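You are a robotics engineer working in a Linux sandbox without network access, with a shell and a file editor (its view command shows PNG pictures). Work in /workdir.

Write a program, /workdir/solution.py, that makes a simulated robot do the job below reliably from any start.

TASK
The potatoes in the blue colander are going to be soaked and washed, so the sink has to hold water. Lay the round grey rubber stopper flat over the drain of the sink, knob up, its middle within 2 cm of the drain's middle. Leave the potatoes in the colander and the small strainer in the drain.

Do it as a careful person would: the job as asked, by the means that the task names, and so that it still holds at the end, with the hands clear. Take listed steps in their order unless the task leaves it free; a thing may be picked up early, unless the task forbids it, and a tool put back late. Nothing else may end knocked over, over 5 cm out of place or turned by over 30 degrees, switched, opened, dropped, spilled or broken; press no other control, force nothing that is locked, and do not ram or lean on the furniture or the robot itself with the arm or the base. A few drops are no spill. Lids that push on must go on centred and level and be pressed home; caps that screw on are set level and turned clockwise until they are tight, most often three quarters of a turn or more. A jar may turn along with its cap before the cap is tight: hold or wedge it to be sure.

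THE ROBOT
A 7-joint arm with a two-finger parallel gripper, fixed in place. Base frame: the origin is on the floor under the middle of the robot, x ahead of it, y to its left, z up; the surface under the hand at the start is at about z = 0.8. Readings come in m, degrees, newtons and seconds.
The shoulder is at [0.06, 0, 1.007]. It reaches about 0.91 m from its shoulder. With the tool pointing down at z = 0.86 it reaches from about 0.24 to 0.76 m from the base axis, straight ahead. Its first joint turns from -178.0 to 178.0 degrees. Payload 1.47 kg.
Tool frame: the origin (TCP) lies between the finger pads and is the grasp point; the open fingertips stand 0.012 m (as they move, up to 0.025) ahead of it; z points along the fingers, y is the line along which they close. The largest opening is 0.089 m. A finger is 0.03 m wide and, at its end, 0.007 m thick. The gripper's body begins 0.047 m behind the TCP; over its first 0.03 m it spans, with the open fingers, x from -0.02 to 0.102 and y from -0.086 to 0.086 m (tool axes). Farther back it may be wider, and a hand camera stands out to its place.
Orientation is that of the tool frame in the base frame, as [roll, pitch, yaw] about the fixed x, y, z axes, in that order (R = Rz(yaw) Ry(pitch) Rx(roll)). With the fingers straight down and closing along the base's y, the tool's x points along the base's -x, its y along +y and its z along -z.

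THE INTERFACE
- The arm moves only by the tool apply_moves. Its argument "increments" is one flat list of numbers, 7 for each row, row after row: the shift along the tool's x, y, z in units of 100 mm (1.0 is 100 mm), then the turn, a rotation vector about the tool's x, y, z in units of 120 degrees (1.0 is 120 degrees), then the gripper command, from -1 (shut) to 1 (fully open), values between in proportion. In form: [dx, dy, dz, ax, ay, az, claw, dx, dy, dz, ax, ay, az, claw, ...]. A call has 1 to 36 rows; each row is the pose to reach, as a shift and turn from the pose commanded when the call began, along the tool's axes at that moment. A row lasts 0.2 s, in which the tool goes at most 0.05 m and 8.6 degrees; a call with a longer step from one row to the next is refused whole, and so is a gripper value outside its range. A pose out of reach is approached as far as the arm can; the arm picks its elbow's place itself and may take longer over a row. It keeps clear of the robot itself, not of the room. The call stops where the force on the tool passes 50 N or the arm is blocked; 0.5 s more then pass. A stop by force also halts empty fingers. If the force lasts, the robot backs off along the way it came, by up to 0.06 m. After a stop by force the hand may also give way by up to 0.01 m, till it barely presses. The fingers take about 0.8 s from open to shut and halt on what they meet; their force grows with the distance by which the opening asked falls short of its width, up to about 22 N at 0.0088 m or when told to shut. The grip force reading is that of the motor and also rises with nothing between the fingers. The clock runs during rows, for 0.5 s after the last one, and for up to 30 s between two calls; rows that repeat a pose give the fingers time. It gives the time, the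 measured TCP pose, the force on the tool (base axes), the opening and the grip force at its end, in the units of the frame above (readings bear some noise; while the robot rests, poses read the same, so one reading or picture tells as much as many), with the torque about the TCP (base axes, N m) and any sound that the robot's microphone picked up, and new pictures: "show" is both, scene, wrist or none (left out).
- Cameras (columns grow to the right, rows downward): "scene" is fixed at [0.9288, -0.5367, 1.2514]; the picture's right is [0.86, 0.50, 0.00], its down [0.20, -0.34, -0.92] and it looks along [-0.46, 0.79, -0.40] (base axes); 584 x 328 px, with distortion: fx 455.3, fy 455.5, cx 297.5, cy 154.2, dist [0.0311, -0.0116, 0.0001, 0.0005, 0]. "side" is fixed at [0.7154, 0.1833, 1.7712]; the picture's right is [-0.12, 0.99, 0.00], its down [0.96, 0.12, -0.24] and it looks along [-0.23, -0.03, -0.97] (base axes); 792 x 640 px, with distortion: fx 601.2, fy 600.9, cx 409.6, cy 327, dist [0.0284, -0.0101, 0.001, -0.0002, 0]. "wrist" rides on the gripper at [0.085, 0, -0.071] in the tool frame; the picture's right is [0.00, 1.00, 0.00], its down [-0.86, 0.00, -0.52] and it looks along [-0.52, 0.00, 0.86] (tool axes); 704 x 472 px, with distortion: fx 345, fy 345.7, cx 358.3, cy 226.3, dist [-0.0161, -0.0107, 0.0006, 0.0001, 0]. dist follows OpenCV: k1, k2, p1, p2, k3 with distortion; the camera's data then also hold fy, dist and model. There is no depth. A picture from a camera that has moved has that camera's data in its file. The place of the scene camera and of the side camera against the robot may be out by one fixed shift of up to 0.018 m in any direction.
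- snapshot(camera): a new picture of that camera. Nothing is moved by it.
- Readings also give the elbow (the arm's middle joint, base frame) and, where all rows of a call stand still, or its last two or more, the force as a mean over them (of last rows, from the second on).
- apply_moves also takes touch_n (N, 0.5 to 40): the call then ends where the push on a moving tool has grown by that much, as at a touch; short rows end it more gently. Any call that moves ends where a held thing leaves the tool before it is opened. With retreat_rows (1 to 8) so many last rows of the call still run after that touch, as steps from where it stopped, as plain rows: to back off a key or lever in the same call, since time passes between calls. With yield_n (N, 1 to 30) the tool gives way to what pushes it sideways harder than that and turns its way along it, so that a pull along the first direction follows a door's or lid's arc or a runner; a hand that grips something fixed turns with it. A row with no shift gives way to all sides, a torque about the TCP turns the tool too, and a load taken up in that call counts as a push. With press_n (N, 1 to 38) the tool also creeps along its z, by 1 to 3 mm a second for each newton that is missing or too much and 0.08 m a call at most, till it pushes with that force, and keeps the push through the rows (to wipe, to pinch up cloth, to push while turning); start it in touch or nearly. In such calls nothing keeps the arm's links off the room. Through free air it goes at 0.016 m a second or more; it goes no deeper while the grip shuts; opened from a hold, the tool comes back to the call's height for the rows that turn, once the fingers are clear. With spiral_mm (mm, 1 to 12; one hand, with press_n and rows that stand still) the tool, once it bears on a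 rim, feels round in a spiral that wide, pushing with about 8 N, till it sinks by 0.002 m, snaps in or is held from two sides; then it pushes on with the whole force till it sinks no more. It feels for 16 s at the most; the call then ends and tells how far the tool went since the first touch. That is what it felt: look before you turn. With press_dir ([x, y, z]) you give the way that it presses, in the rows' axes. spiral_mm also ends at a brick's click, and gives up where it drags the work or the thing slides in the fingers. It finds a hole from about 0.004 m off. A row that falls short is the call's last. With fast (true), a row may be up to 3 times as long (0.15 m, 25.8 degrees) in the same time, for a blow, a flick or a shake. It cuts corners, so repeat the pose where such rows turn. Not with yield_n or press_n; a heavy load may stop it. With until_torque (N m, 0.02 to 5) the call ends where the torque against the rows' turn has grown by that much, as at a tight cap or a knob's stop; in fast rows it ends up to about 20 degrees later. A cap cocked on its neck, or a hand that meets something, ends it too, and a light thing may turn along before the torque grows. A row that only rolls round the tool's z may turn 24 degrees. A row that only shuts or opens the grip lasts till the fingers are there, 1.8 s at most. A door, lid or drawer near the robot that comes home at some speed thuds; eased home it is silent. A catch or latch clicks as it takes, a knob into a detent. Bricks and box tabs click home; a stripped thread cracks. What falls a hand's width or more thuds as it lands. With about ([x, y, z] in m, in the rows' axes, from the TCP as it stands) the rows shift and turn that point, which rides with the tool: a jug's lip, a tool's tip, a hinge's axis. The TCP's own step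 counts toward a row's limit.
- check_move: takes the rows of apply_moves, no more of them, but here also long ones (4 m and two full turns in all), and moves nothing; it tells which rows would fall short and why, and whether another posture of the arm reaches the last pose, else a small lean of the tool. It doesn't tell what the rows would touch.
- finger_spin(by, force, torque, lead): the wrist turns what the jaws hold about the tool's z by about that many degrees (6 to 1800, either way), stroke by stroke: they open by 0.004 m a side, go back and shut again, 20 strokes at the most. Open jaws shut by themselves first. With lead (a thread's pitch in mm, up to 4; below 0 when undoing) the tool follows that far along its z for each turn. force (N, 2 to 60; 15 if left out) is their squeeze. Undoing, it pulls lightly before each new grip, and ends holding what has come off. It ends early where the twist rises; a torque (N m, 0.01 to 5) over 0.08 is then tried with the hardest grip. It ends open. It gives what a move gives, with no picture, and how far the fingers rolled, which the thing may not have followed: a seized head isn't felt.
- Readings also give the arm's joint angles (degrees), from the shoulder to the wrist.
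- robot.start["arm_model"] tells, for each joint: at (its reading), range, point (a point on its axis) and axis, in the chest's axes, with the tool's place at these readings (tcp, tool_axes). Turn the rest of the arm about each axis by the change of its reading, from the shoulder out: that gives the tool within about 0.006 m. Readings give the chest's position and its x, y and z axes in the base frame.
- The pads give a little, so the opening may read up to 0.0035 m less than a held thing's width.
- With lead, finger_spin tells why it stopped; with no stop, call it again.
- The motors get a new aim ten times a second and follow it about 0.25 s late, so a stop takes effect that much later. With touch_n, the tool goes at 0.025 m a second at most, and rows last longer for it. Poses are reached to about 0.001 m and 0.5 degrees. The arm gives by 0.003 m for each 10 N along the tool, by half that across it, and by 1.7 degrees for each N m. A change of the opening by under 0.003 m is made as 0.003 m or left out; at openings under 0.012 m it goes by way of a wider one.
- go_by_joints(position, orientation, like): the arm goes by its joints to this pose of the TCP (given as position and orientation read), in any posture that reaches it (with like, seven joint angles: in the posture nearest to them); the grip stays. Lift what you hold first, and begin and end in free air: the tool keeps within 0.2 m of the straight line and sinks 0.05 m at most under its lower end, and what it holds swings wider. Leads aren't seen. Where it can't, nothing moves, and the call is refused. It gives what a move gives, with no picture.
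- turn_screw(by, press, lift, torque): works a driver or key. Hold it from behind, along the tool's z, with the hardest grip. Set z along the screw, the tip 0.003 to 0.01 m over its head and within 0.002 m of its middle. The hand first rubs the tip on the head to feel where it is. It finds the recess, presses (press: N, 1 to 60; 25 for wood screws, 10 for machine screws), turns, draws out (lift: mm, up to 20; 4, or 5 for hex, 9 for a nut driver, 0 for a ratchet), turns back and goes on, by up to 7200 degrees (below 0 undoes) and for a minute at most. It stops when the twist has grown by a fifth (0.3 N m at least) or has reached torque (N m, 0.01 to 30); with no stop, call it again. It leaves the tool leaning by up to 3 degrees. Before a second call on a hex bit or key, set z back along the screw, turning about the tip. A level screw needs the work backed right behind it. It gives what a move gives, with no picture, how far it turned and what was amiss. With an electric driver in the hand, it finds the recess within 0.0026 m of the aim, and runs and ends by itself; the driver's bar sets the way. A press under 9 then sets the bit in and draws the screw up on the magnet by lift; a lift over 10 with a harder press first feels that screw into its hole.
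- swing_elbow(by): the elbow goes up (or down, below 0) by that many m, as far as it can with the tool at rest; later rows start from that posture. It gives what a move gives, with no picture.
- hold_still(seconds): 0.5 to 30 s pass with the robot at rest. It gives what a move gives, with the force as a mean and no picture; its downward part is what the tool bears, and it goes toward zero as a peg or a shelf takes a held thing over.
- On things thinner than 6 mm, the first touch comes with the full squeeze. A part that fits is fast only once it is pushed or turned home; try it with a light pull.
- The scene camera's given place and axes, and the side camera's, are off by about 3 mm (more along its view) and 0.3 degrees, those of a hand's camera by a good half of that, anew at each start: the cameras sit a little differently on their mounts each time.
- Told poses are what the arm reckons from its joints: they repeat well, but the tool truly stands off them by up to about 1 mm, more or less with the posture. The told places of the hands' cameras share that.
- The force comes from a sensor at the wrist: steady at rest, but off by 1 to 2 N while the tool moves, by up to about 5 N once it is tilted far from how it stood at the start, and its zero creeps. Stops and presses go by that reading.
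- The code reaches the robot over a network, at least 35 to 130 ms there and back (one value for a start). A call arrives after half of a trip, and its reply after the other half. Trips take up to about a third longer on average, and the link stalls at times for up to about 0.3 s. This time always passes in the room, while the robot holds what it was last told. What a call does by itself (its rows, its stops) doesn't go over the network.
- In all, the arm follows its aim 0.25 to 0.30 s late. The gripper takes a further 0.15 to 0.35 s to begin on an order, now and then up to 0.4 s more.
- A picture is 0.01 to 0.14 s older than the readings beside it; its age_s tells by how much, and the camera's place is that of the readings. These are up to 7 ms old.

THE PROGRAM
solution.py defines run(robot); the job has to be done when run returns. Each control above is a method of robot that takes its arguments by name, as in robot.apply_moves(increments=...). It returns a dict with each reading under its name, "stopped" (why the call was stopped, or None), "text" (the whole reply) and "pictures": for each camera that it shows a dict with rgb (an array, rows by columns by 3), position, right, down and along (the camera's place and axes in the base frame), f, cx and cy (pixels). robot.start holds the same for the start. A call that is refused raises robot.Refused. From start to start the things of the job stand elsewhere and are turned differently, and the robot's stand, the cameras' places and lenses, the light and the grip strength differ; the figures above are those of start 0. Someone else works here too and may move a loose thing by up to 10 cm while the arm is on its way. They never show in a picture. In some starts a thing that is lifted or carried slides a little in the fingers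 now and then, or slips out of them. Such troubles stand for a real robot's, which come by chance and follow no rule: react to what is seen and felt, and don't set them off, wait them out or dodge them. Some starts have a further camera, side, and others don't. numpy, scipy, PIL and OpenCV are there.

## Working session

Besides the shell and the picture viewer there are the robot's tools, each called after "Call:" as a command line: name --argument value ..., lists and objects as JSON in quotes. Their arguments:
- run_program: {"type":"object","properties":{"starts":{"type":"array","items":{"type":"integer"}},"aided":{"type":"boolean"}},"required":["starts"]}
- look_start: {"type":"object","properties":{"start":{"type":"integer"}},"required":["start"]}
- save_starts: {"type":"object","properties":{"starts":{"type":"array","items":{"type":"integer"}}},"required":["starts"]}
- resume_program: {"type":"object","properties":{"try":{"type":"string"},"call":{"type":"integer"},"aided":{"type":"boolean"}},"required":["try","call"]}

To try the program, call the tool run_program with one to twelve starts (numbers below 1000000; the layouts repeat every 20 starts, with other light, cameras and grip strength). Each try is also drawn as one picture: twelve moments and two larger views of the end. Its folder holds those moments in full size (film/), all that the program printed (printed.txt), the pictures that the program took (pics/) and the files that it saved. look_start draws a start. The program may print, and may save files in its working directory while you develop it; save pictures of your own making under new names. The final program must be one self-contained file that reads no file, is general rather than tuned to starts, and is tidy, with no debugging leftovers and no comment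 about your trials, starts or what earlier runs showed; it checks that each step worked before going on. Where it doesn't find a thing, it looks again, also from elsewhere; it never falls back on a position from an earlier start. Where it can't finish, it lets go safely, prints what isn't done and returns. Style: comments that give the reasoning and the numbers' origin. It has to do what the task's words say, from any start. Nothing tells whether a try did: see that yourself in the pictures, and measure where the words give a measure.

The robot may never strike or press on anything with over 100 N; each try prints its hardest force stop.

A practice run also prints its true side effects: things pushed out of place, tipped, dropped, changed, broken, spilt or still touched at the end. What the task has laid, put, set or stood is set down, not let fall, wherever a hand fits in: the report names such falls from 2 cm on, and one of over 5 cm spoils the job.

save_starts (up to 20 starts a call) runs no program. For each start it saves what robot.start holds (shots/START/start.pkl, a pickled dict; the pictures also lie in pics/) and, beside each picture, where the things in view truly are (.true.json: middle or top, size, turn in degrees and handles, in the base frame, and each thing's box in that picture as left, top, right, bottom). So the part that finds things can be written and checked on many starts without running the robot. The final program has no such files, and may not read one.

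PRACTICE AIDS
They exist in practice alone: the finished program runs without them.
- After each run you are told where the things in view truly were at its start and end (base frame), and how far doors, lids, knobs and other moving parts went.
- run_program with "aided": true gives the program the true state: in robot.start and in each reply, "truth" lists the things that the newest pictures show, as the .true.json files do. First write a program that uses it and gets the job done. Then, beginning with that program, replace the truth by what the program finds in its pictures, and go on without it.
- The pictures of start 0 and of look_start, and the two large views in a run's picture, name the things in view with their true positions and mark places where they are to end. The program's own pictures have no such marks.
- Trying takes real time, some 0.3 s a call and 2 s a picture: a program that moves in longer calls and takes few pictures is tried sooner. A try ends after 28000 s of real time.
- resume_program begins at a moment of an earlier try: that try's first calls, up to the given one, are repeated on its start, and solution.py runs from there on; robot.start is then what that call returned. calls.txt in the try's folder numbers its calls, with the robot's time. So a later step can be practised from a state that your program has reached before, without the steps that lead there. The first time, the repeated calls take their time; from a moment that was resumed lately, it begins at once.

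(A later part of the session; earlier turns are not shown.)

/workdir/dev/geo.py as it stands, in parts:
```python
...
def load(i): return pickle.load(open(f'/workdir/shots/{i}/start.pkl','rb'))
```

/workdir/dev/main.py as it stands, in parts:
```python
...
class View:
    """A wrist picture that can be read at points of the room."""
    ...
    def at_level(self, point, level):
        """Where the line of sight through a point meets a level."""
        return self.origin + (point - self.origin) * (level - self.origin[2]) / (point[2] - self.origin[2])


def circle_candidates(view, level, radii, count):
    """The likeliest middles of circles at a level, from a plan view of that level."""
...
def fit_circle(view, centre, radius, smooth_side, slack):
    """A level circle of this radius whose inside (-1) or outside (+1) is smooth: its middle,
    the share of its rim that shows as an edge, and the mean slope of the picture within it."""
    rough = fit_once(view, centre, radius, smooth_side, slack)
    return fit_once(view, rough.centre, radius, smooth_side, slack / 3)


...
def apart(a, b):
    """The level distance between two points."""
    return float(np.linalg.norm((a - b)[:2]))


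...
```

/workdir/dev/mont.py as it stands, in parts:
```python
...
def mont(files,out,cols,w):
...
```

```bash
cd /workdir; cat runs/005_start0/printed.txt; cut -c1-170 runs/005_start0/log.txt | sed -n 60,204p | sed 's/F \[[^]]*\] //' 
```

```text
drop 0.63 [([0.767, 0.176, 0.664], 168)]
Trying again: test drop
Trying again: the stopper was not found knob up
Trying again: the stopper is out of sight
Trying again: a pose is out of reach
Trying again: the stopper is out of sight
Trying again: the stopper was not found knob up
Trying again: a pose is out of reach
Trying again: a pose is out of reach
Trying again: a pose is out of reach
Trying again: the stopper is out of sight
Not done, the drain isn't covered: the stopper is out of sight
t84 mv [0.7636, 0.2133, 0.87] [0.7634, 0.2128, 0.8704] gap 0.0888 q [13, 45, 6, 75, -6, 40, 3]  
  look 15 [0.767, 0.176, 0.664] tilt 168
  spot None drain [0.8019, 0.2249, 0.6482]
t87 mv [0.5578, 0.1509, 0.96] [0.5578, 0.1503, 0.9596] gap 0.0888 q [9, -2, 8, 128, 1, 34, -1]  
t88 mv [0.6378, 0.1509, 1.02] [0.6388, 0.1516, 1.0203] gap 0.0888 q [8, 9, 7, 104, 0, 47, -2]  
  look 16 [0.767, 0.176, 0.664] tilt 168
  spot None drain [0.8019, 0.2249, 0.6482]
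t92 mv [0.42, 0.35, 1.14] [0.4206, 0.3515, 1.1391] gap 0.0888 q [23, 3, 22, 87, -2, 86, 1]  
  look 17 [0.767, 0.176, 0.664] tilt 168
  spot [0.7783, 0.1581, 0.6375] drain [0.8019, 0.2249, 0.6482]
t95 mv [0.5578, 0.1509, 0.96] [0.5574, 0.1516, 0.9584] gap 0.0888 q [9, -2, 8, 128, 1, 34, -1]  
t97 mv [0.7636, 0.2133, 0.87] [0.7632, 0.2124, 0.8702] gap 0.0888 q [13, 45, 6, 75, -6, 41, 3]  
  look 18 [0.767, 0.176, 0.664] tilt 168
  spot None drain [0.8019, 0.2249, 0.6482]
t100 mv [0.7632, 0.2124, 0.8702] [0.763, 0.2124, 0.8703] gap 0.0488 q [13, 45, 6, 75, -6, 41, 3]  
t101 mv [0.763, 0.2124, 0.9003] [0.7634, 0.2134, 0.9008] gap 0.0488 q [13, 43, 6, 73, -6, 44, 3]  
t103 mv [0.7636, 0.2133, 0.87] [0.7637, 0.2123, 0.8691] gap 0.0488 q [13, 45, 6, 75, -6, 41, 3]  
t105 mv [0.7637, 0.2123, 0.8691] [0.7637, 0.2124, 0.8693] gap 0.0888 q [13, 45, 5, 75, -6, 41, 4]  
  look 19 [0.767, 0.176, 0.664] tilt 168
  spot None drain [0.8019, 0.2249, 0.6482]
t108 mv [0.5578, 0.1509, 0.96] [0.5577, 0.1506, 0.9592] gap 0.0888 q [9, -2, 8, 128, 0, 34, 0]  
t110 mv [0.49, 0.15, 1.2] [0.4899, 0.1494, 1.2008] gap 0.0888 q [10, -4, 8, 83, 1, 95, -1]  
  look 20 [0.767, 0.176, 0.664] tilt 168
  spot [0.1129, 0.0167, 0.8042] drain [0.8019, 0.2249, 0.6482]
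t114 mv [0.1129, 0.0167, 0.97] [0.1823, 0.0412, 1.0126] gap 0.0888 q [-1, -80, 24, 156, 6, 101, 78]  
t115 mv [0.1129, 0.0167, 0.97] [0.1823, 0.0411, 1.0126] gap 0.0888 q [-1, -80, 24, 156, 6, 101, 78]  
t116 mv [0.1129, 0.0167, 0.97] [0.1823, 0.0412, 1.0126] gap 0.0888 q [-1, -80, 24, 156, 6, 101, 78]  
t118 mv [0.1823, 0.0412, 1.0126] [0.1823, 0.0412, 1.0126] gap 0.0488 q [-1, -80, 24, 156, 6, 101, 78]  
t119 mv [0.1823, 0.0412, 1.0426] [0.1823, 0.0411, 1.0423] gap 0.0488 q [-2, -77, 22, 150, 4, 103, 76]  
t122 mv [0.1823, 0.0411, 1.0423] [0.1823, 0.0411, 1.0422] gap 0.0888 q [-2, -77, 22, 150, 4, 103, 76]  
  look 21 [0.767, 0.176, 0.664] tilt 168
  spot None drain [0.8019, 0.2249, 0.6482]
t126 mv [0.49, 0.15, 1.2] [0.4902, 0.1508, 1.1993] gap 0.0888 q [10, -3, 8, 83, 1, 95, -1]  
  look 22 [0.767, 0.176, 0.664] tilt 168
  spot None drain [0.8019, 0.2249, 0.6482]
t129 mv [0.5578, 0.1509, 0.96] [0.5579, 0.1507, 0.9606] gap 0.0888 q [9, -2, 8, 128, 1, 34, 0]  
t131 mv [0.7636, 0.2133, 0.87] [0.7636, 0.2126, 0.8703] gap 0.0888 q [13, 45, 6, 75, -6, 40, 3]  
  look 23 [0.767, 0.176, 0.664] tilt 168
  spot None drain [0.8019, 0.2249, 0.6482]
t134 mv [0.5578, 0.1509, 0.96] [0.5577, 0.1508, 0.9599] gap 0.0888 q [9, -2, 8, 128, 0, 35, 0]  
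t136 mv [0.6378, 0.1509, 1.02] [0.6383, 0.1518, 1.0197] gap 0.0888 q [8, 9, 7, 104, 0, 47, -2]  
  look 24 [0.767, 0.176, 0.664] tilt 168
  spot [0.7407, 0.3531, 0.6308] drain [0.8019, 0.2249, 0.6482]
t138 mv [0.5578, 0.1509, 0.96] [0.5577, 0.1513, 0.9603] gap 0.0888 q [9, -2, 8, 128, 0, 34, 0]  
t140 mv [0.7636, 0.2133, 0.87] [0.7639, 0.2133, 0.8705] gap 0.0888 q [13, 45, 6, 75, -6, 40, 3]  
  look 25 [0.767, 0.176, 0.664] tilt 168
  spot None drain [0.8019, 0.2249, 0.6482]
t143 mv [0.7639, 0.2133, 0.8705] [0.764, 0.2137, 0.8702] gap 0.0488 q [13, 45, 6, 75, -6, 40, 3]  
t144 mv [0.764, 0.2137, 0.9002] [0.7637, 0.2137, 0.9005] gap 0.0488 q [13, 43, 6, 73, -6, 44, 3]  
t145 mv [0.7636, 0.2133, 0.87] [0.7636, 0.2136, 0.87] gap 0.0488 q [13, 45, 6, 75, -6, 40, 4]  
t148 mv [0.7636, 0.2136, 0.87] [0.7636, 0.2136, 0.8699] gap 0.0888 q [13, 45, 6, 75, -6, 40, 4]  
  look 26 [0.767, 0.176, 0.664] tilt 168
  spot None drain [0.8019, 0.2249, 0.6482]
t150 mv [0.5578, 0.1509, 0.96] [0.5585, 0.1501, 0.9604] gap 0.0888 q [8, -2, 8, 128, 1, 34, -1]  
t153 mv [0.49, 0.15, 1.2] [0.4913, 0.1498, 1.2014] gap 0.0888 q [9, -3, 9, 82, 1, 96, 0]  
  look 27 [0.767, 0.176, 0.664] tilt 168
  spot None drain [0.8019, 0.2249, 0.6482]
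t156 mv [0.5578, 0.1509, 0.96] [0.5578, 0.1509, 0.9589] gap 0.0888 q [8, -2, 8, 128, 1, 35, 0]  
t158 mv [0.7636, 0.2133, 0.87] [0.7636, 0.2135, 0.8709] gap 0.0888 q [12, 45, 6, 75, -6, 40, 3]  
  look 28 [0.767, 0.176, 0.664] tilt 168
  spot None drain [0.8019, 0.2249, 0.6482]
t161 mv [0.5578, 0.1509, 0.96] [0.5574, 0.151, 0.9595] gap 0.0888 q [8, -2, 9, 128, 1, 34, -1]  
t162 mv [0.6378, 0.1509, 1.02] [0.6382, 0.1505, 1.0203] gap 0.0888 q [7, 9, 8, 104, 0, 47, -2]  
  look 29 [0.767, 0.176, 0.664] tilt 168
  spot None drain [0.8019, 0.2249, 0.6482]
t166 mv [0.42, 0.35, 1.14] [0.4205, 0.352, 1.1397] gap 0.0888 q [22, 3, 23, 87, -2, 86, 1]  
  look 30 [0.767, 0.176, 0.664] tilt 168
  spot None drain [0.8019, 0.2249, 0.6482]
t170 mv [0.45, -0.08, 1.16] [0.4506, -0.0805, 1.1593] gap 0.0888 q [-3, -17, -7, 104, -2, 88, 2]  
  look 31 [0.767, 0.176, 0.664] tilt 168
  spot None drain [0.8019, 0.2249, 0.6482]
t173 mv [0.4, 0.15, 1.08] [0.3994, 0.1507, 1.0799] gap 0.0888 q [12, -25, 9, 124, 4, 76, -4]  
  look 32 [0.767, 0.176, 0.664] tilt 168
  spot None drain [0.8019, 0.2249, 0.6482]
t176 mv [0.3994, 0.1507, 1.0799] [0.3996, 0.1503, 1.08] gap 0.0488 q [13, -25, 9, 124, 4, 76, -4]  
t177 mv [0.3996, 0.1503, 1.11] [0.3995, 0.1505, 1.1104] gap 0.0488 q [12, -25, 9, 118, 4, 81, -4]  
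t179 mv [0.3995, 0.1505, 1.1104] [0.3995, 0.1506, 1.1104] gap 0.0888 q [12, -25, 9, 118, 4, 81, -4]  
  look 33 [0.767, 0.176, 0.664] tilt 168
  spot None drain [0.8019, 0.2249, 0.6482]
t182 mv [0.49, 0.15, 1.2] [0.4909, 0.1496, 1.1992] gap 0.0888 q [10, -4, 9, 83, 0, 95, 0]  
  look 34 [0.767, 0.176, 0.664] tilt 168
  spot [0.1146, 0.017, 0.8052] drain [0.8019, 0.2249, 0.6482]
t186 mv [0.1146, 0.017, 0.97] [0.1811, 0.0407, 1.0109] gap 0.0888 q [2, -79, 23, 156, 5, 100, 81]  
t186 mv [0.1146, 0.017, 0.97] [0.18, 0.0401, 1.0095] gap 0.0888 q [2, -79, 23, 156, 5, 101, 81]  
t187 mv [0.1146, 0.017, 0.97] [0.1801, 0.0401, 1.0096] gap 0.0888 q [2, -79, 23, 156, 5, 101, 81]  
t190 mv [0.1801, 0.0401, 1.0096] [0.1801, 0.0401, 1.0096] gap 0.0488 q [2, -79, 23, 156, 5, 101, 81]  
t191 mv [0.1801, 0.0401, 1.0396] [0.1801, 0.0399, 1.0397] gap 0.0488 q [1, -76, 21, 151, 3, 103, 80]  
t194 mv [0.1801, 0.0399, 1.0397] [0.1802, 0.0399, 1.0406] gap 0.0888 q [1, -76, 21, 151, 3, 103, 80]  
  look 35 [0.767, 0.176, 0.664] tilt 168
  spot None drain [0.8019, 0.2249, 0.6482]
t198 mv [0.49, 0.15, 1.2] [0.4905, 0.1502, 1.1988] gap 0.0888 q [14, -4, 5, 84, 0, 95, 0]  
  look 36 [0.767, 0.176, 0.664] tilt 168
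  spot [0.1142, 0.0171, 0.8061] drain [0.8019, 0.2249, 0.6482]
t202 mv [0.1142, 0.0171, 0.97] [0.1795, 0.0397, 1.0104] gap 0.0888 q [3, -79, 23, 156, 4, 101, 82]  
t203 mv [0.1142, 0.0171, 0.97] [0.1797, 0.0398, 1.0107] gap 0.0888 q [3, -79, 23, 156, 4, 101, 82]  
t204 mv [0.1142, 0.0171, 0.97] [0.1797, 0.0398, 1.0107] gap 0.0888 q [3, -79, 23, 156, 4, 101, 82]  
t206 mv [0.1797, 0.0398, 1.0107] [0.1795, 0.0399, 1.0096] gap 0.0488 q [3, -79, 23, 157, 4, 101, 82]  
t207 mv [0.1795, 0.0399, 1.0396] [0.1796, 0.0396, 1.0402] gap 0.0488 q [2, -76, 21, 151, 3, 103, 80]  
t209 mv [0.1796, 0.0396, 1.0402] [0.1796, 0.0396, 1.0401] gap 0.0888 q [2, -76, 21, 151, 3, 103, 81]  
  look 37 [0.767, 0.176, 0.664] tilt 168
  spot None drain [0.8019, 0.2249, 0.6482]
t214 mv [0.49, 0.15, 1.2] [0.4913, 0.151, 1.1987] gap 0.0888 q [15, -3, 4, 83, 0, 95, 0]  
  look 38 [0.767, 0.176, 0.664] tilt 168
  spot None drain [0.8019, 0.2249, 0.6482]
t217 mv [0.5578, 0.1509, 0.96] [0.5569, 0.15, 0.9598] gap 0.0888 q [13, -2, 4, 128, 1, 34, 0]  
t219 mv [0.7636, 0.2133, 0.87] [0.7639, 0.2135, 0.8706] gap 0.0888 q [15, 45, 3, 75, -3, 40, 2]  
  look 39 [0.767, 0.176, 0.664] tilt 168
  spot None drain [0.8019, 0.2249, 0.6482]
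t222 mv [0.5578, 0.1509, 0.96] [0.5574, 0.1502, 0.9599] gap 0.0888 q [13, -2, 4, 128, 0, 34, 0]  
t223 mv [0.6378, 0.1509, 1.02] [0.6387, 0.1509, 1.0198] gap 0.0888 q [12, 9, 3, 104, 0, 47, -3]  
  look 40 [0.767, 0.176, 0.664] tilt 168
  spot None drain [0.8019, 0.2249, 0.6482]
t227 mv [0.42, 0.35, 1.14] [0.42, 0.3504, 1.141] gap 0.0888 q [26, 2, 18, 87, -1, 86, 1]  
  look 41 [0.767, 0.176, 0.664] tilt 168
  spot [0.1049, 0.0421, 0.7996] drain [0.8019, 0.2249, 0.6482]
t230 mv [0.1049, 0.0421, 0.97] [0.1581, 0.0923, 0.9984] gap 0.0888 q [25, -79, 25, 158, 7, 98, 79]  
t231 mv [0.1049, 0.0421, 0.97] [0.1584, 0.0926, 0.9988] gap 0.0888 q [25, -79, 25, 158, 7, 98, 79]  
t232 mv [0.1049, 0.0421, 0.97] [0.1584, 0.0926, 0.9988] gap 0.0888 q [25, -79, 25, 158, 7, 98, 79]  
t234 mv [0.1584, 0.0926, 0.9988] [0.1584, 0.0926, 0.9988] gap 0.0488 q [25, -79, 25, 158, 7, 98, 79]  
t236 mv [0.1584, 0.0926, 1.0288] [0.1583, 0.0925, 1.0292] gap 0.0488 q [23, -76, 23, 152, 5, 101, 78]  
t238 mv [0.1583, 0.0925, 1.0292] [0.1582, 0.0926, 1.0292] gap 0.0888 q [23, -76, 24, 152, 5, 101, 78]  
  look 42 [0.767, 0.176, 0.664] tilt 168
  spot None drain [0.8019, 0.2249, 0.6482]
t242 mv [0.49, 0.15, 1.2] [0.4897, 0.1492, 1.1998] gap 0.0888 q [28, -4, -8, 84, 0, 95, 0]  
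  look 43 [0.767, 0.176, 0.664] tilt 168
  spot None drain [0.8019, 0.2249, 0.6482]
t244 mv [0.5578, 0.1509, 0.96] [0.558, 0.1495, 0.9598] gap 0.0888 q [25, -2, -8, 128, -1, 35, 0]  
t247 mv [0.7636, 0.2133, 0.87] [0.7636, 0.2138, 0.8709] gap 0.0888 q [22, 45, -8, 75, 8, 41, -4]  
  look 44 [0.767, 0.176, 0.664] tilt 168
  spot None drain [0.8019, 0.2249, 0.6482]
t250 mv [0.5578, 0.1509, 0.96] [0.558, 0.15, 0.9587] gap 0.0888 q [26, -2, -10, 128, -1, 34, 0]  
t251 mv [0.6378, 0.1509, 1.02] [0.6386, 0.1513, 1.0203] gap 0.0888 q [24, 9, -10, 104, 3, 47, -5]  
  look 45 [0.767, 0.176, 0.664] tilt 168
  spot None drain [0.8019, 0.2249, 0.6482]
t255 mv [0.42, 0.35, 1.14] [0.4204, 0.3499, 1.1411] gap 0.0888 q [39, 2, 5, 87, 0, 86, 0]  
  look 46 [0.767, 0.176, 0.664] tilt 168
  spot [0.7772, 0.1594, 0.6408] drain [0.8019, 0.2249, 0.6482]
t258 mv [0.5578, 0.1509, 0.96] [0.5579, 0.1515, 0.9592] gap 0.0888 q [24, -2, -8, 128, 0, 34, 0]  
t260 mv [0.7636, 0.2133, 0.87] [0.7636, 0.2135, 0.8694] gap 0.0888 q [22, 45, -8, 74, 8, 41, -4]  
  look 47 [0.767, 0.176, 0.664] tilt 168
  spot None drain [0.8019, 0.2249, 0.6482]
t263 mv [0.7636, 0.2135, 0.8694] [0.7633, 0.2133, 0.8691] gap 0.0488 q [23, 45, -8, 74, 8, 41, -4]  
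t264 mv [0.7633, 0.2133, 0.8991] [0.7633, 0.2132, 0.8994] gap 0.0488 q [23, 43, -8, 73, 8, 45, -4]  
t266 mv [0.7636, 0.2133, 0.87] [0.764, 0.2136, 0.8694] gap 0.0488 q [22, 45, -8, 75, 8, 40, -4]  
t268 mv [0.764, 0.2136, 0.8694] [0.764, 0.2138, 0.8697] gap 0.0888 q [22, 45, -8, 75, 8, 40, -4]  
```

```bash
cd /workdir; cat dev/mont.py dev/data.py; cat runs/005_start1/printed.txt runs/005_start8/printed.txt; cat start0/pics/000_side.true.json 2>/dev/null | head -5; ls runs/005_start0
```

```text
import cv2,numpy as np,sys
def mont(files,out,cols,w):
    ims=[]
    for f in files:
        im=cv2.imread(f) if isinstance(f,str) else f
        im=cv2.resize(im,(w,int(im.shape[0]*w/im.shape[1])),interpolation=cv2.INTER_AREA); ims.append(im)
    h=max(i.shape[0] for i in ims)
    rows=(len(ims)+cols-1)//cols
    M=np.zeros((rows*h,cols*w,3),np.uint8)
    for k,i in enumerate(ims):
        M[k//cols*h:k//cols*h+i.shape[0],k%cols*w:k%cols*w+w]=i
        cv2.putText(M,str(k),(k%cols*w+4,k//cols*h+16),0,0.55,(0,255,255),2)
    cv2.imwrite(out,M)
if __name__=='__main__':
    for c in ['scene','side','wrist']:
        mont([f'shots/{i}/pics/000_{c}.png' for i in range(20)],f'dev/m_{c}.png',4,480)
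import pickle,glob,json,numpy as np
from vis import *
def mk(pic,p,o,g): return View(pic,np.array(p),Rotation.from_euler('xyz',o,degrees=True).as_matrix(),g)
def runs(pat='runs/00[23]_start*'):
    for d in sorted(glob.glob('/workdir/'+pat)):
        for tag,pic,tr,p,o,g in pickle.load(open(d+'/shots.pkl','rb')):
            yield d.split('/')[-1],tag,mk(pic,p,o,g),np.array(tr['sink stopper']['centre']),np.array(tr['sink']['top'])+[-0.011,0.016,0]
def starts():
    for i in range(20):
        s=pickle.load(open(f'/workdir/shots/{i}/start.pkl','rb'));t=json.load(open(f'/workdir/shots/{i}/pics/000_wrist.true.json'))['things']
        t={a['name']:a for a in t}
        yield i,'start',mk(s['pictures']['wrist'],s['position'],s['orientation'],s['finger_gap']),np.array(t['sink stopper']['centre']),np.array(t['sink']['top'])+[-0.011,0.016,0]
drop 0.76 [([0.767, 0.123, 0.663], 0)]
Trying again: test drop
drop 0.73 [([0.769, 0.167, 0.663], 0)]
Trying again: test drop
drop 0.7 [([0.865, 0.175, 0.665], 154)]
Trying again: test drop
Trying again: the stopper was not found knob up
Trying again: a pose is out of reach
Trying again: the stopper was not found knob up
Trying again: a pose is out of reach
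Trying again: the stopper was not found knob up
Trying again: a pose is out of reach
Trying again: the stopper was not found knob up
Not done, the drain isn't covered: the stopper was not found knob up
drop 0.74 [([0.768, 0.268, 0.663], 0)]
Trying again: test drop
drop 0.71 [([0.848, 0.245, 0.664], 168)]
Trying again: test drop
Trying again: a pose is out of reach
Trying again: a pose is out of reach
Trying again: the stopper was not found knob up
Trying again: a pose is out of reach
Trying again: the stopper was not found knob up
Trying again: the stopper is out of sight
Trying again: a pose is out of reach
Trying again: a pose is out of reach
Not done, the drain isn't covered: a pose is out of reach
calls.txt
film
film.png
log.txt
pics
printed.txt
shots.pkl
solution.py
```

```bash
cd /workdir/dev; cat > t1.py <<'E'
import pickle,cv2,numpy as np
from mont import mont
L=[]
for s,ks in ((0,(15,16,17,20,24)),(1,(-1,-4)),(8,(-2,-3))):
    sh=pickle.load(open(f'/workdir/runs/005_start{s}/shots.pkl','rb'))
    for k in ks: L.append(cv2.cvtColor(sh[k][1]['rgb'],cv2.COLOR_RGB2BGR))
mont(L,'m.png',3,600)
E
python3 t1.py; grep -n "spot \[" ../runs/005_start1/log.txt | tail -8;  grep -n "spot \[" ../runs/005_start8/log.txt | tail -8
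```

```text
40:  spot [0.7675, 0.1225, 0.6524] drain [0.8046, 0.177, 0.6497]
50:  spot [0.7707, 0.1669, 0.657] drain [0.8046, 0.177, 0.6497]
53:  spot [0.7707, 0.1669, 0.657] drain [0.8046, 0.177, 0.6497]
56:  spot [0.7701, 0.167, 0.652] drain [0.8046, 0.177, 0.6497]
61:  spot [0.7697, 0.1667, 0.6524] drain [0.8046, 0.177, 0.6497]
111:  spot [0.1102, 0.0487, 0.801] drain [0.8046, 0.177, 0.6497]
144:  spot [0.1099, 0.0217, 0.7939] drain [0.8046, 0.177, 0.6497]
197:  spot [0.1092, 0.0209, 0.7898] drain [0.8046, 0.177, 0.6497]
35:  spot [0.7679, 0.2705, 0.6523] drain [0.8019, 0.2791, 0.6448]
40:  spot [0.7662, 0.2697, 0.6504] drain [0.8019, 0.2791, 0.6448]
71:  spot [0.104, 0.0223, 0.7946] drain [0.8019, 0.2791, 0.6448]
96:  spot [0.1145, -0.0094, 0.804] drain [0.8019, 0.2791, 0.6448]
132:  spot [0.1162, 0.022, 0.8088] drain [0.8019, 0.2791, 0.6448]
179:  spot [0.7735, 0.0134, 0.6634] drain [0.8019, 0.2791, 0.6448]
193:  spot [0.1174, 0.0227, 0.8102] drain [0.8019, 0.2791, 0.6448]
215:  spot [0.1065, 0.0496, 0.804] drain [0.8019, 0.2791, 0.6448]
```

View /workdir/dev/m.png

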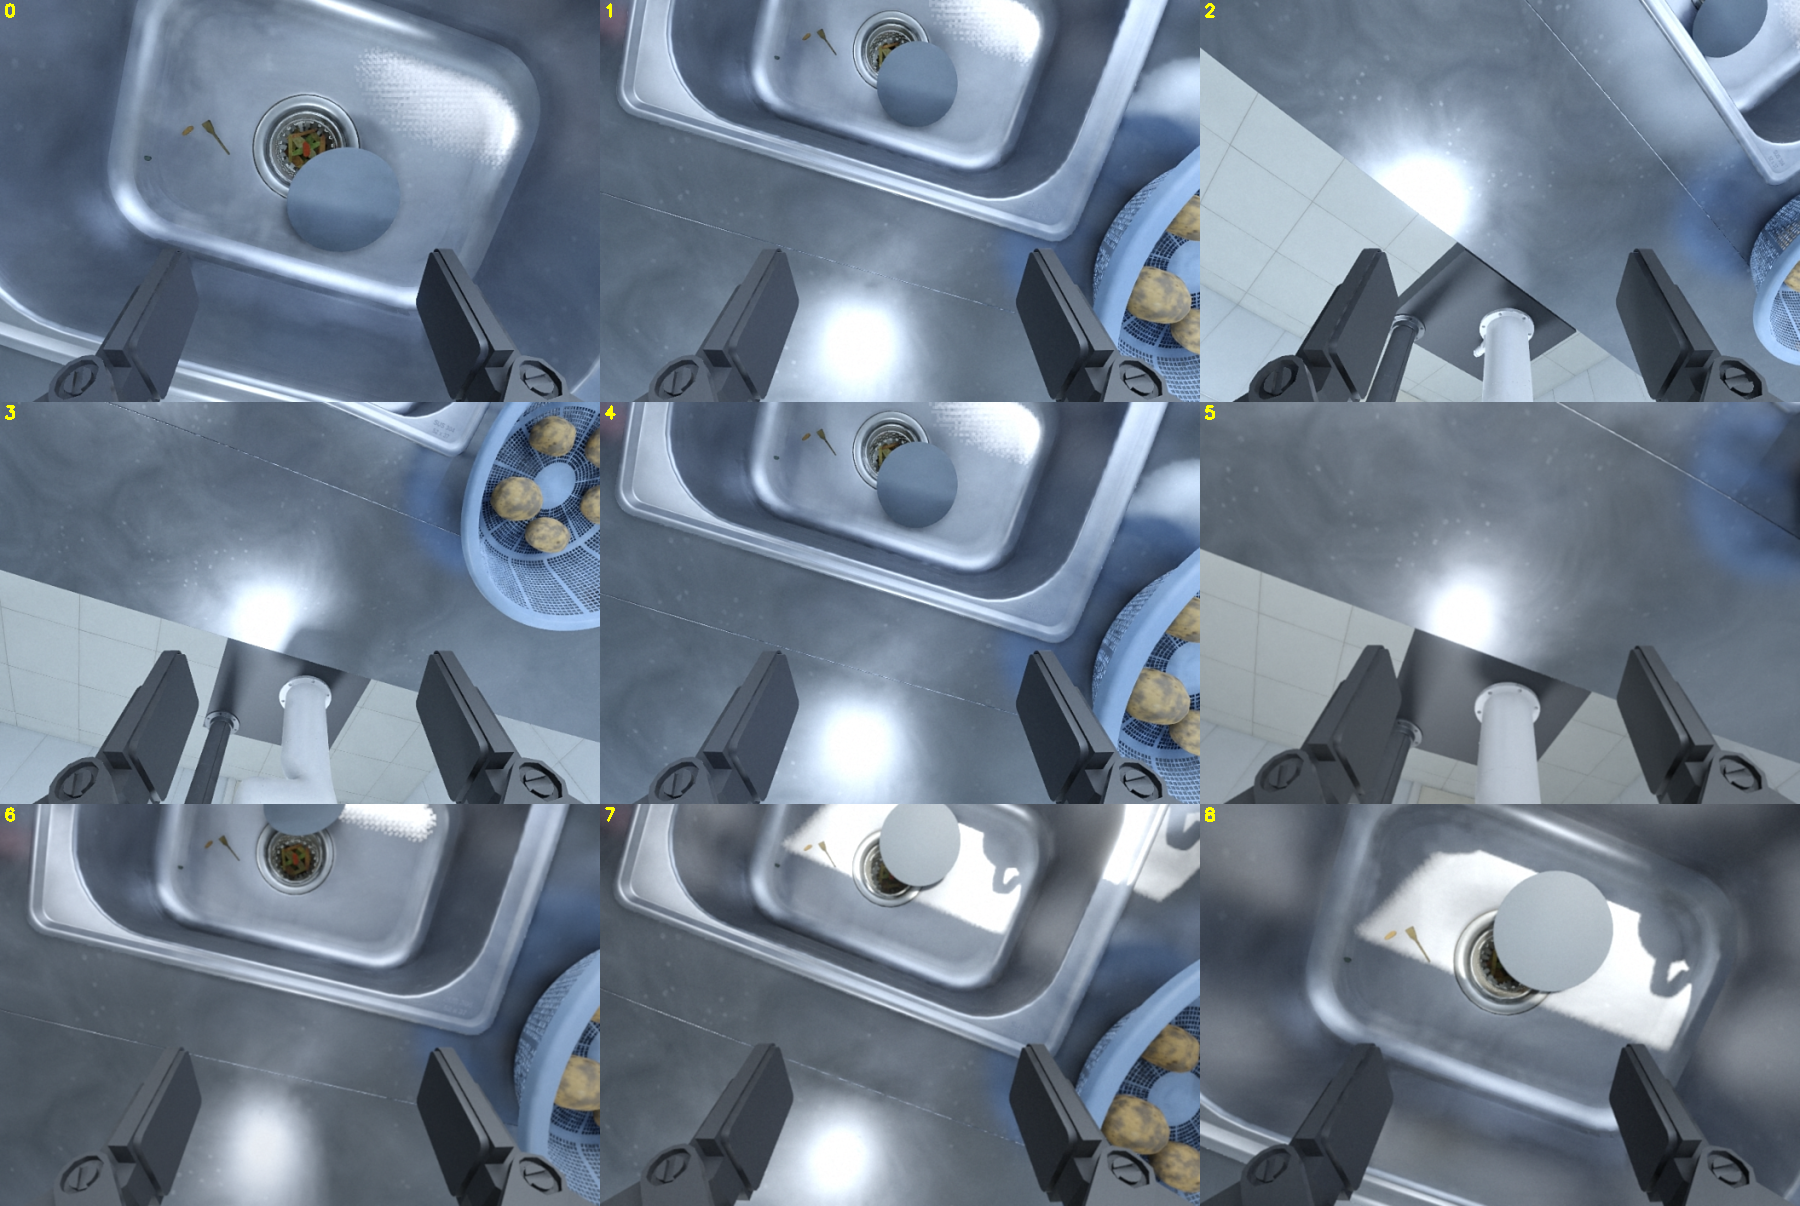

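```bash
cd /workdir/dev; cat > t2.py <<'E'
import pickle,glob,json,sys,numpy as np
from multiprocessing import Pool
import importlib.util
import main as M
from scipy.spatial.transform import Rotation
def mk(pic,p,o,g): return M.View(pic,np.array(p),Rotation.from_euler('xyz',o,degrees=True).as_matrix(),g)
def work(d):
    out=[]
    for tag,pic,tr,p,o,g in pickle.load(open(d+'/shots.pkl','rb')):
        if 'sink stopper' not in tr: continue
        v=mk(pic,p,o,g);st=tr['sink stopper'];c=np.array(st['centre'])
        for ground in (0.8,0.648):
            if v.origin[2]<ground+0.08: continue
            level=ground+0.003
            for m in M.circle_candidates(v,level,M.DISC_RADIUS+np.array([-0.002,0,0.002,0.004]),5):
                disc=M.fit_circle(v,m,M.DISC_RADIUS,-1,0.006)
                if disc.support<0.5 or disc.clutter>0.025 or abs(disc.centre[2]-level)>0.025: continue
                top=disc.centre+M.KNOB_TOP*M.UP
                k=M.fit_circle(v,top,M.KNOB_RADIUS,-1,0.004)
                askew=np.linalg.norm(v.at_level(k.centre,top[2])-top)
                true=M.apart(disc.centre,c)<0.012 and abs(disc.centre[2]-c[2])<0.04 and st.get('tilt',0)<20
                out.append((d.split('/')[-1],tag,true,st.get('tilt',0),disc.support,disc.clutter,k.support,askew,disc.centre[2]-level,*disc.centre,np.linalg.norm(v.origin-disc.centre)))
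    return out
if __name__=='__main__':
    ds=[d for d in sorted(glob.glob('/workdir/runs/*')) if glob.glob(d+'/shots.pkl')]
    with Pool(8) as P: R=sum(P.map(work,ds),[])
    pickle.dump(R,open('t2.pkl','wb'))
    T=np.array([r[4:] for r in R if r[2]])
    print(len(T));print(np.round(np.percentile(T,[0,1,5,25,50,95,100],axis=0),3))
    for r in R:
        if r[2] and (r[4]<0.7 or r[6]<0.6): print('T',r[0],r[1],np.round(r[4:],3))
    for r in R:
        if not r[2] and r[6]>0.4 and r[7]<0.009: print('F',r[0],r[1],r[3],np.round(r[4:],3))
E
nproc; time python3 t2.py
```

```text
2
137
[[ 0.711  0.002  0.093  0.    -0.009  0.249  0.032  0.642  0.135]
 [ 0.761  0.002  0.273  0.    -0.006  0.249  0.037  0.645  0.136]
 [ 0.815  0.002  0.485  0.    -0.005  0.27   0.075  0.647  0.138]
 [ 0.903  0.003  0.792  0.    -0.002  0.344  0.124  0.657  0.169]
 [ 0.944  0.004  0.903  0.001  0.     0.425  0.181  0.802  0.265]
 [ 1.     0.008  1.     0.003  0.006  0.804  0.398  0.807  0.535]
 [ 1.     0.023  1.     0.008  0.009  0.81   0.403  0.812  0.569]]
T 002_start0 down [ 0.979  0.021  0.463  0.001 -0.005  0.8    0.225  0.646  0.144]
T 003_start1 down [ 0.98   0.02   0.44   0.002 -0.004  0.803  0.176  0.647  0.144]
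T 003_start17 down [1.    0.023 0.409 0.003 0.001 0.803 0.178 0.652 0.14 ]
T 003_start4 near2 [ 0.936  0.003  0.509  0.001 -0.     0.31   0.103  0.803  0.205]
T 003_start4 down [ 0.961  0.021  0.347  0.006 -0.005  0.804  0.128  0.646  0.144]
T 003_start7 down [ 1.     0.018  0.486  0.005 -0.002  0.804  0.178  0.649  0.143]
T 003_start8 down [ 1.     0.019  0.48   0.005 -0.004  0.803  0.278  0.647  0.145]
T 004_start5 4 [0.922 0.002 0.093 0.007 0.001 0.335 0.302 0.804 0.196]
T 004_start6 8 [ 0.911  0.005  0.231  0.008 -0.001  0.556  0.181  0.802  0.205]
T 005_start1 0 [ 0.978  0.004  0.569  0.002 -0.001  0.448  0.214  0.802  0.405]
F 002_start0 sinkD 0 [ 0.5    0.007  0.417  0.005 -0.011  0.734  0.351  0.64   0.266]
F 002_start0 over 0 [ 0.556  0.005  0.458  0.003 -0.018  0.735  0.351  0.633  0.364]
F 002_start0 low 0 [ 0.517  0.008  0.486  0.002 -0.008  0.731  0.349  0.643  0.23 ]
F 003_start1 sinkD 0 [ 0.5    0.006  0.444  0.005 -0.006  0.74   0.3    0.645  0.26 ]
F 003_start1 after2 0 [ 0.528  0.005  0.472  0.001 -0.017  0.74   0.304  0.634  0.369]
F 003_start12 sinkC 0 [ 0.5    0.007  0.583  0.006 -0.018  0.719  0.304  0.633  0.335]
F 003_start12 near 0 [ 0.915  0.009  0.514  0.005 -0.019  0.087  0.007  0.784  0.404]
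F 003_start13 survey 0 [ 0.583  0.007  0.806  0.004 -0.014  0.083  0.02   0.637  0.817]
F 003_start13 sinkC 0 [ 0.5    0.005  0.431  0.003 -0.011  0.741  0.302  0.64   0.333]
F 003_start13 sinkD 0 [ 0.579  0.007  0.639  0.004 -0.007  0.742  0.306  0.644  0.265]
F 003_start17 low 0 [0.865 0.007 0.436 0.004 0.    0.802 0.178 0.651 0.168]
F 003_start4 survey 0 [ 0.583  0.006  0.736  0.004 -0.01   0.085  0.029  0.641  0.811]
F 003_start4 sinkA 0 [ 0.5    0.006  0.542  0.002 -0.008  0.936 -0.18   0.643  0.613]
F 003_start4 gripped 0 [ 0.509  0.007  0.5    0.003 -0.017  0.2    0.079  0.786  0.182]
F 003_start4 carried 1 [ 0.58   0.003  0.458  0.005 -0.021  0.767 -0.006  0.63   0.395]
F 003_start4 low 1 [ 0.868  0.008  0.472  0.005 -0.006  0.805  0.128  0.645  0.174]
F 003_start4 down 0 [ 0.532  0.01   0.486  0.001 -0.002  0.766  0.223  0.649  0.177]
F 003_start8 survey 0 [0.625 0.01  0.458 0.002 0.004 0.116 0.023 0.807 0.669]
F 003_start8 low 0 [ 0.792  0.009  0.458  0.004 -0.006  0.803  0.279  0.645  0.174]
F 004_start10 2 0 [0.611 0.011 0.458 0.004 0.    0.114 0.017 0.803 0.673]
F 004_start10 2 0 [ 0.5    0.008  0.528  0.001 -0.016  0.077  0.023  0.635  0.822]
F 004_start12 2 0 [0.681 0.011 0.514 0.003 0.004 0.117 0.021 0.807 0.668]
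F 004_start2 2 0 [0.681 0.011 0.514 0.002 0.005 0.115 0.022 0.808 0.669]
F 004_start2 3 0 [ 0.625  0.007  0.431  0.004 -0.024  0.083  0.007  0.779  0.367]
F 004_start5 2 0 [0.542 0.008 0.792 0.004 0.001 0.083 0.032 0.652 0.802]
F 004_start6 2 0 [0.583 0.012 0.569 0.002 0.006 0.119 0.022 0.809 0.665]
F 004_start9 2 0 [0.611 0.011 0.458 0.004 0.006 0.121 0.018 0.809 0.665]
F 005_start0 0 0 [ 0.556  0.008  0.625  0.005 -0.021  0.74   0.354  0.63   0.526]
F 005_start0 6 168 [ 0.583  0.006  0.403  0.005 -0.017  0.733  0.35   0.634  0.362]
F 005_start0 8 168 [ 0.5    0.006  0.486  0.004 -0.013  0.734  0.348  0.638  0.358]
F 005_start0 10 168 [ 0.597  0.011  0.444  0.003 -0.003  0.106  0.043  0.8    0.664]
F 005_start0 10 168 [ 0.824  0.006  0.458  0.004 -0.008  0.776  0.161  0.643  0.694]
F 005_start0 10 168 [ 0.5    0.009  0.431  0.002 -0.001 -0.001 -0.085  0.65   0.888]
F 005_start0 15 168 [ 0.583  0.006  0.431  0.005 -0.012  0.734  0.347  0.639  0.357]
F 005_start0 17 168 [ 0.68   0.006  0.556  0.001 -0.014  0.779  0.158  0.637  0.7  ]
F 005_start0 20 168 [0.625 0.011 0.556 0.004 0.001 0.113 0.017 0.804 0.673]
F 005_start0 21 168 [ 0.625  0.007  0.431  0.003 -0.015  0.074 -0.     0.788  0.371]
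F 005_start0 22 168 [0.611 0.012 0.417 0.006 0.001 0.112 0.017 0.804 0.673]
F 005_start0 23 168 [ 0.514  0.006  0.5    0.004 -0.011  0.734  0.346  0.64   0.355]
F 005_start0 24 168 [ 0.639  0.008  0.611  0.004 -0.021  0.741  0.353  0.63   0.521]
F 005_start0 25 168 [ 0.569  0.006  0.556  0.002 -0.013  0.733  0.348  0.638  0.359]
F 005_start0 26 168 [0.722 0.004 0.486 0.007 0.008 0.76  0.174 0.659 0.316]
F 005_start0 26 168 [ 0.514  0.006  0.417  0.006 -0.012  0.734  0.348  0.639  0.357]
F 005_start0 28 168 [ 0.556  0.006  0.403  0.001 -0.017  0.732  0.35   0.634  0.363]
F 005_start0 30 168 [ 0.597  0.012  0.486  0.001 -0.003  0.106  0.043  0.8    0.666]
F 005_start0 30 168 [0.673 0.006 0.458 0.005 0.    0.773 0.164 0.651 0.683]
F 005_start0 33 168 [ 0.625  0.01   0.444  0.007 -0.009  0.101  0.017  0.794  0.564]
F 005_start0 34 168 [0.722 0.011 0.528 0.003 0.002 0.115 0.017 0.805 0.671]
F 005_start0 36 168 [0.653 0.011 0.736 0.002 0.003 0.114 0.017 0.806 0.67 ]
F 005_start0 39 168 [ 0.569  0.006  0.444  0.005 -0.013  0.734  0.348  0.638  0.359]
F 005_start0 40 168 [ 0.542  0.007  0.681  0.001 -0.019  0.789 -0.213  0.632  0.623]
F 005_start0 41 168 [ 0.625  0.01   0.514  0.    -0.003  0.105  0.042  0.8    0.667]
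F 005_start0 41 168 [ 0.76   0.006  0.694  0.004 -0.     0.773  0.163  0.651  0.685]
F 005_start0 44 168 [0.681 0.004 0.514 0.005 0.008 0.76  0.173 0.659 0.317]
F 005_start0 46 168 [ 0.74   0.006  0.708  0.005 -0.008  0.776  0.16   0.643  0.694]
F 005_start0 47 168 [ 0.514  0.005  0.583  0.005 -0.017  0.731  0.349  0.634  0.362]
F 005_start1 2 0 [0.736 0.009 0.528 0.001 0.001 0.12  0.02  0.804 0.667]
F 005_start1 6 0 [ 0.5    0.006  0.417  0.005 -0.008  0.74   0.299  0.643  0.352]
F 005_start1 11 0 [ 0.556  0.005  0.403  0.003 -0.016  0.737  0.303  0.635  0.362]
F 005_start1 14 154 [ 0.556  0.004  0.458  0.005 -0.015  0.879  0.167  0.636  0.335]
F 005_start1 15 154 [0.736 0.008 0.472 0.007 0.002 0.12  0.02  0.805 0.668]
F 005_start1 16 154 [ 0.5    0.005  0.417  0.004 -0.02   0.871  0.177  0.631  0.339]
F 005_start1 19 154 [ 0.569  0.009  0.403  0.003 -0.004  0.112 -0.01   0.799  0.61 ]
F 005_start1 25 154 [ 0.625  0.009  0.653  0.004 -0.002  0.11   0.049  0.801  0.658]
F 005_start1 28 154 [ 0.556  0.005  0.417  0.003 -0.019  0.874  0.172  0.632  0.337]
F 005_start1 33 154 [ 0.625  0.009  0.625  0.003 -0.009  0.11   0.022  0.794  0.558]
F 005_start1 36 154 [ 0.5    0.006  0.444  0.004 -0.016  0.737  0.303  0.635  0.362]
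F 005_start1 38 154 [ 0.694  0.009  0.417  0.005 -0.001  0.113  0.051  0.802  0.655]
F 005_start1 39 154 [ 0.75   0.01   0.458  0.003 -0.003  0.115 -0.011  0.8    0.606]
F 005_start1 45 154 [ 0.542  0.01   0.403  0.004 -0.003  0.11   0.048  0.8    0.659]
F 005_start1 46 154 [ 0.597  0.009  0.431  0.003 -0.005  0.111 -0.01   0.798  0.61 ]
F 005_start1 47 154 [ 0.667  0.008  0.597  0.002 -0.013  0.109  0.021  0.79   0.54 ]
F 005_start1 47 154 [0.5   0.006 0.542 0.002 0.013 0.037 0.101 0.816 0.558]
F 005_start1 53 154 [ 0.542  0.009  0.431  0.004 -0.005  0.112 -0.011  0.798  0.61 ]
F 005_start1 54 154 [ 0.653  0.009  0.431  0.003 -0.013  0.11   0.021  0.79   0.541]
F 005_start8 14 168 [0.528 0.011 0.708 0.004 0.001 0.106 0.05  0.804 0.659]
F 005_start8 14 168 [0.524 0.009 0.792 0.004 0.005 0.775 0.009 0.656 0.751]
F 005_start8 15 168 [ 0.542  0.011  0.514  0.003 -0.002  0.109 -0.008  0.801  0.611]
F 005_start8 16 168 [ 0.556  0.01   0.528  0.003 -0.008  0.104  0.022  0.795  0.541]
F 005_start8 21 168 [ 0.542  0.011  0.708  0.005 -0.     0.106  0.049  0.803  0.661]
F 005_start8 21 168 [ 0.514  0.013  0.403  0.003  0.001 -0.033 -0.058  0.652  0.891]
F 005_start8 22 168 [ 0.736  0.011  0.681  0.005  0.001  0.114 -0.009  0.804  0.606]
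F 005_start8 24 168 [0.667 0.011 0.444 0.003 0.007 0.116 0.022 0.81  0.665]
F 005_start8 27 168 [0.639 0.011 0.431 0.007 0.001 0.106 0.049 0.804 0.66 ]
F 005_start8 28 168 [0.514 0.005 0.5   0.005 0.006 0.234 0.081 0.657 0.673]
F 005_start8 30 168 [ 0.556  0.011  0.458  0.003 -0.006  0.103  0.022  0.797  0.56 ]
F 005_start8 31 168 [0.653 0.011 0.528 0.004 0.006 0.116 0.022 0.809 0.666]
F 005_start8 32 168 [ 0.5    0.006  0.639  0.004 -0.025  0.102 -0.108  0.626  0.528]
F 005_start8 36 168 [0.5   0.009 0.639 0.005 0.011 0.774 0.013 0.662 0.742]
F 005_start8 38 168 [ 0.556  0.01   0.472  0.006 -0.009  0.103  0.022  0.794  0.541]
F 005_start8 39 168 [ 0.597  0.01   0.417  0.001 -0.006  0.104  0.022  0.797  0.56 ]
F 005_start8 43 168 [0.556 0.011 0.486 0.004 0.001 0.106 0.049 0.804 0.659]
F 005_start8 43 168 [0.536 0.009 0.583 0.003 0.011 0.774 0.012 0.662 0.743]
F 005_start8 46 168 [0.667 0.011 0.569 0.003 0.007 0.117 0.023 0.81  0.664]
F 005_start8 51 168 [0.583 0.012 0.611 0.003 0.001 0.106 0.05  0.804 0.659]
real	1m21.995s
user	2m33.373s
sys	0m8.340s
```

```bash
cd /workdir/dev; cat > t1.py <<'E'
import pickle,cv2,numpy as np
from mont import mont
L=[]
for s,k in (('004_start5','4'),('004_start6','8'),('003_start4','near2'),('005_start1','0'),('005_start1','14'),('005_start0','26')):
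    sh=pickle.load(open(f'/workdir/runs/{s}/shots.pkl','rb'))
    L+=[cv2.cvtColor(x[1]['rgb'],cv2.COLOR_RGB2BGR) for x in sh if x[0]==k]
mont(L,'m.png',3,600)
E
python3 t1.py; sed 's/F \[[^]]*\] //' ../runs/004_start5/log.txt | cut -c1-150 | sed -n 8,40p
```

```text
  look 2 [0.395, 0.274, 0.813] tilt 0
  spot [0.3945, 0.2726, 0.8076] drain [0.7995, 0.1262, 0.644]
t19 mv [0.3945, 0.2726, 0.97] [0.3948, 0.2724, 0.9703] gap 0.0887 q [36, 0, 12, 117, -18, 74, 126]  
  look 3 [0.395, 0.274, 0.813] tilt 0
  spot [0.3944, 0.2751, 0.8042] drain [0.7995, 0.1262, 0.644]
t21 mv [0.3933, 0.2781, 0.871] [0.3933, 0.2777, 0.8706] gap 0.0488 q [36, 8, 12, 124, -22, 60, 132]  
  look 4 [0.333, 0.303, 0.813] tilt 0
  spot None drain [0.7995, 0.1262, 0.644]
t23 mv [0.3933, 0.2777, 0.8706] [0.3933, 0.2777, 0.871] gap 0.0488 q [36, 8, 12, 124, -22, 60, 132]  
t24 mv [0.3933, 0.2777, 0.901] [0.3933, 0.278, 0.9007] gap 0.0488 q [36, 5, 13, 122, -20, 65, 130]  
t26 mv [0.3933, 0.278, 0.96] [0.3934, 0.2778, 0.9603] gap 0.0488 q [36, 1, 13, 117, -18, 73, 126]  
t28 mv [0.3934, 0.2778, 0.9603] [0.3933, 0.2779, 0.9603] gap 0.0887 q [36, 1, 13, 117, -18, 73, 126]  
  look 5 [0.316, 0.311, 0.813] tilt 0
  spot [0.3165, 0.3115, 0.8058] drain [0.7995, 0.1262, 0.644]
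t29 mv [0.3165, 0.3115, 0.97] [0.3163, 0.3118, 0.9698] gap 0.0887 q [41, -6, 19, 123, -16, 73, 125]  
  look 6 [0.316, 0.311, 0.813] tilt 0
  spot [0.3131, 0.3143, 0.7984] drain [0.7995, 0.1262, 0.644]
t31 mv [0.3115, 0.3171, 0.8651] [0.3108, 0.3162, 0.8647] gap 0.0488 q [41, 3, 20, 131, -22, 58, 133]  
  look 7 [0.316, 0.311, 0.813] tilt 0
  spot [0.3144, 0.3117, 0.8032] drain [0.7995, 0.1262, 0.644]
t33 mv [0.3127, 0.3144, 0.844] [0.313, 0.3143, 0.8442] gap 0.0488 q [40, 6, 19, 132, -24, 55, 134]  
t35 mv [0.313, 0.3143, 0.8182] [0.3134, 0.3147, 0.8319] gap 0.0488 q [40, 7, 19, 132, -25, 53, 136] {'touch_n': 3.0} stopped in row 9: the force on th
t36 mv [0.3134, 0.3147, 0.8349] [0.3133, 0.3148, 0.8355] gap 0.0488 q [40, 7, 19, 132, -25, 54, 135]  
  look 8 [0.316, 0.311, 0.813] tilt 0
  spot [0.3142, 0.3117, 0.803] drain [0.7995, 0.1262, 0.644]
t39 mv [0.3133, 0.3148, 0.8355] [0.3129, 0.3149, 0.8351] gap 0.016 q [40, 7, 19, 132, -25, 54, 135]  
t40 mv [0.3129, 0.3149, 0.87] [0.3133, 0.3148, 0.8695] gap 0.0157 q [40, 2, 20, 131, -22, 58, 132]  
t45 mv [0.5481, 0.0833, 0.87] [0.5475, 0.0817, 0.8702] gap 0.0157 q [20, 3, -10, 139, 1, 18, -1]  
t48 mv [0.76, 0.1194, 0.87] [0.7595, 0.1208, 0.87] gap 0.0157 q [15, 39, -7, 84, 7, 37, -4]  
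t50 mv [0.7961, 0.1256, 0.7041] [0.7965, 0.1251, 0.7042] gap 0.0157 q [13, 65, -4, 68, 8, 28, -4]  
t53 mv [0.7965, 0.1251, 0.6592] [0.7964, 0.1251, 0.6849] gap 0.0157 q [13, 67, -4, 66, 8, 26, -4] {'touch_n': 4.0} stopped in row 12: the force on the
t55 mv [0.7964, 0.1251, 0.6849] [0.7964, 0.1251, 0.6849] gap 0.0484 q [13, 67, -4, 66, 8, 26, -4]  
t57 mv [0.7964, 0.1251, 0.7149] [0.7964, 0.1252, 0.7148] gap 0.0484 q [13, 63, -5, 69, 8, 28, -4]  
```

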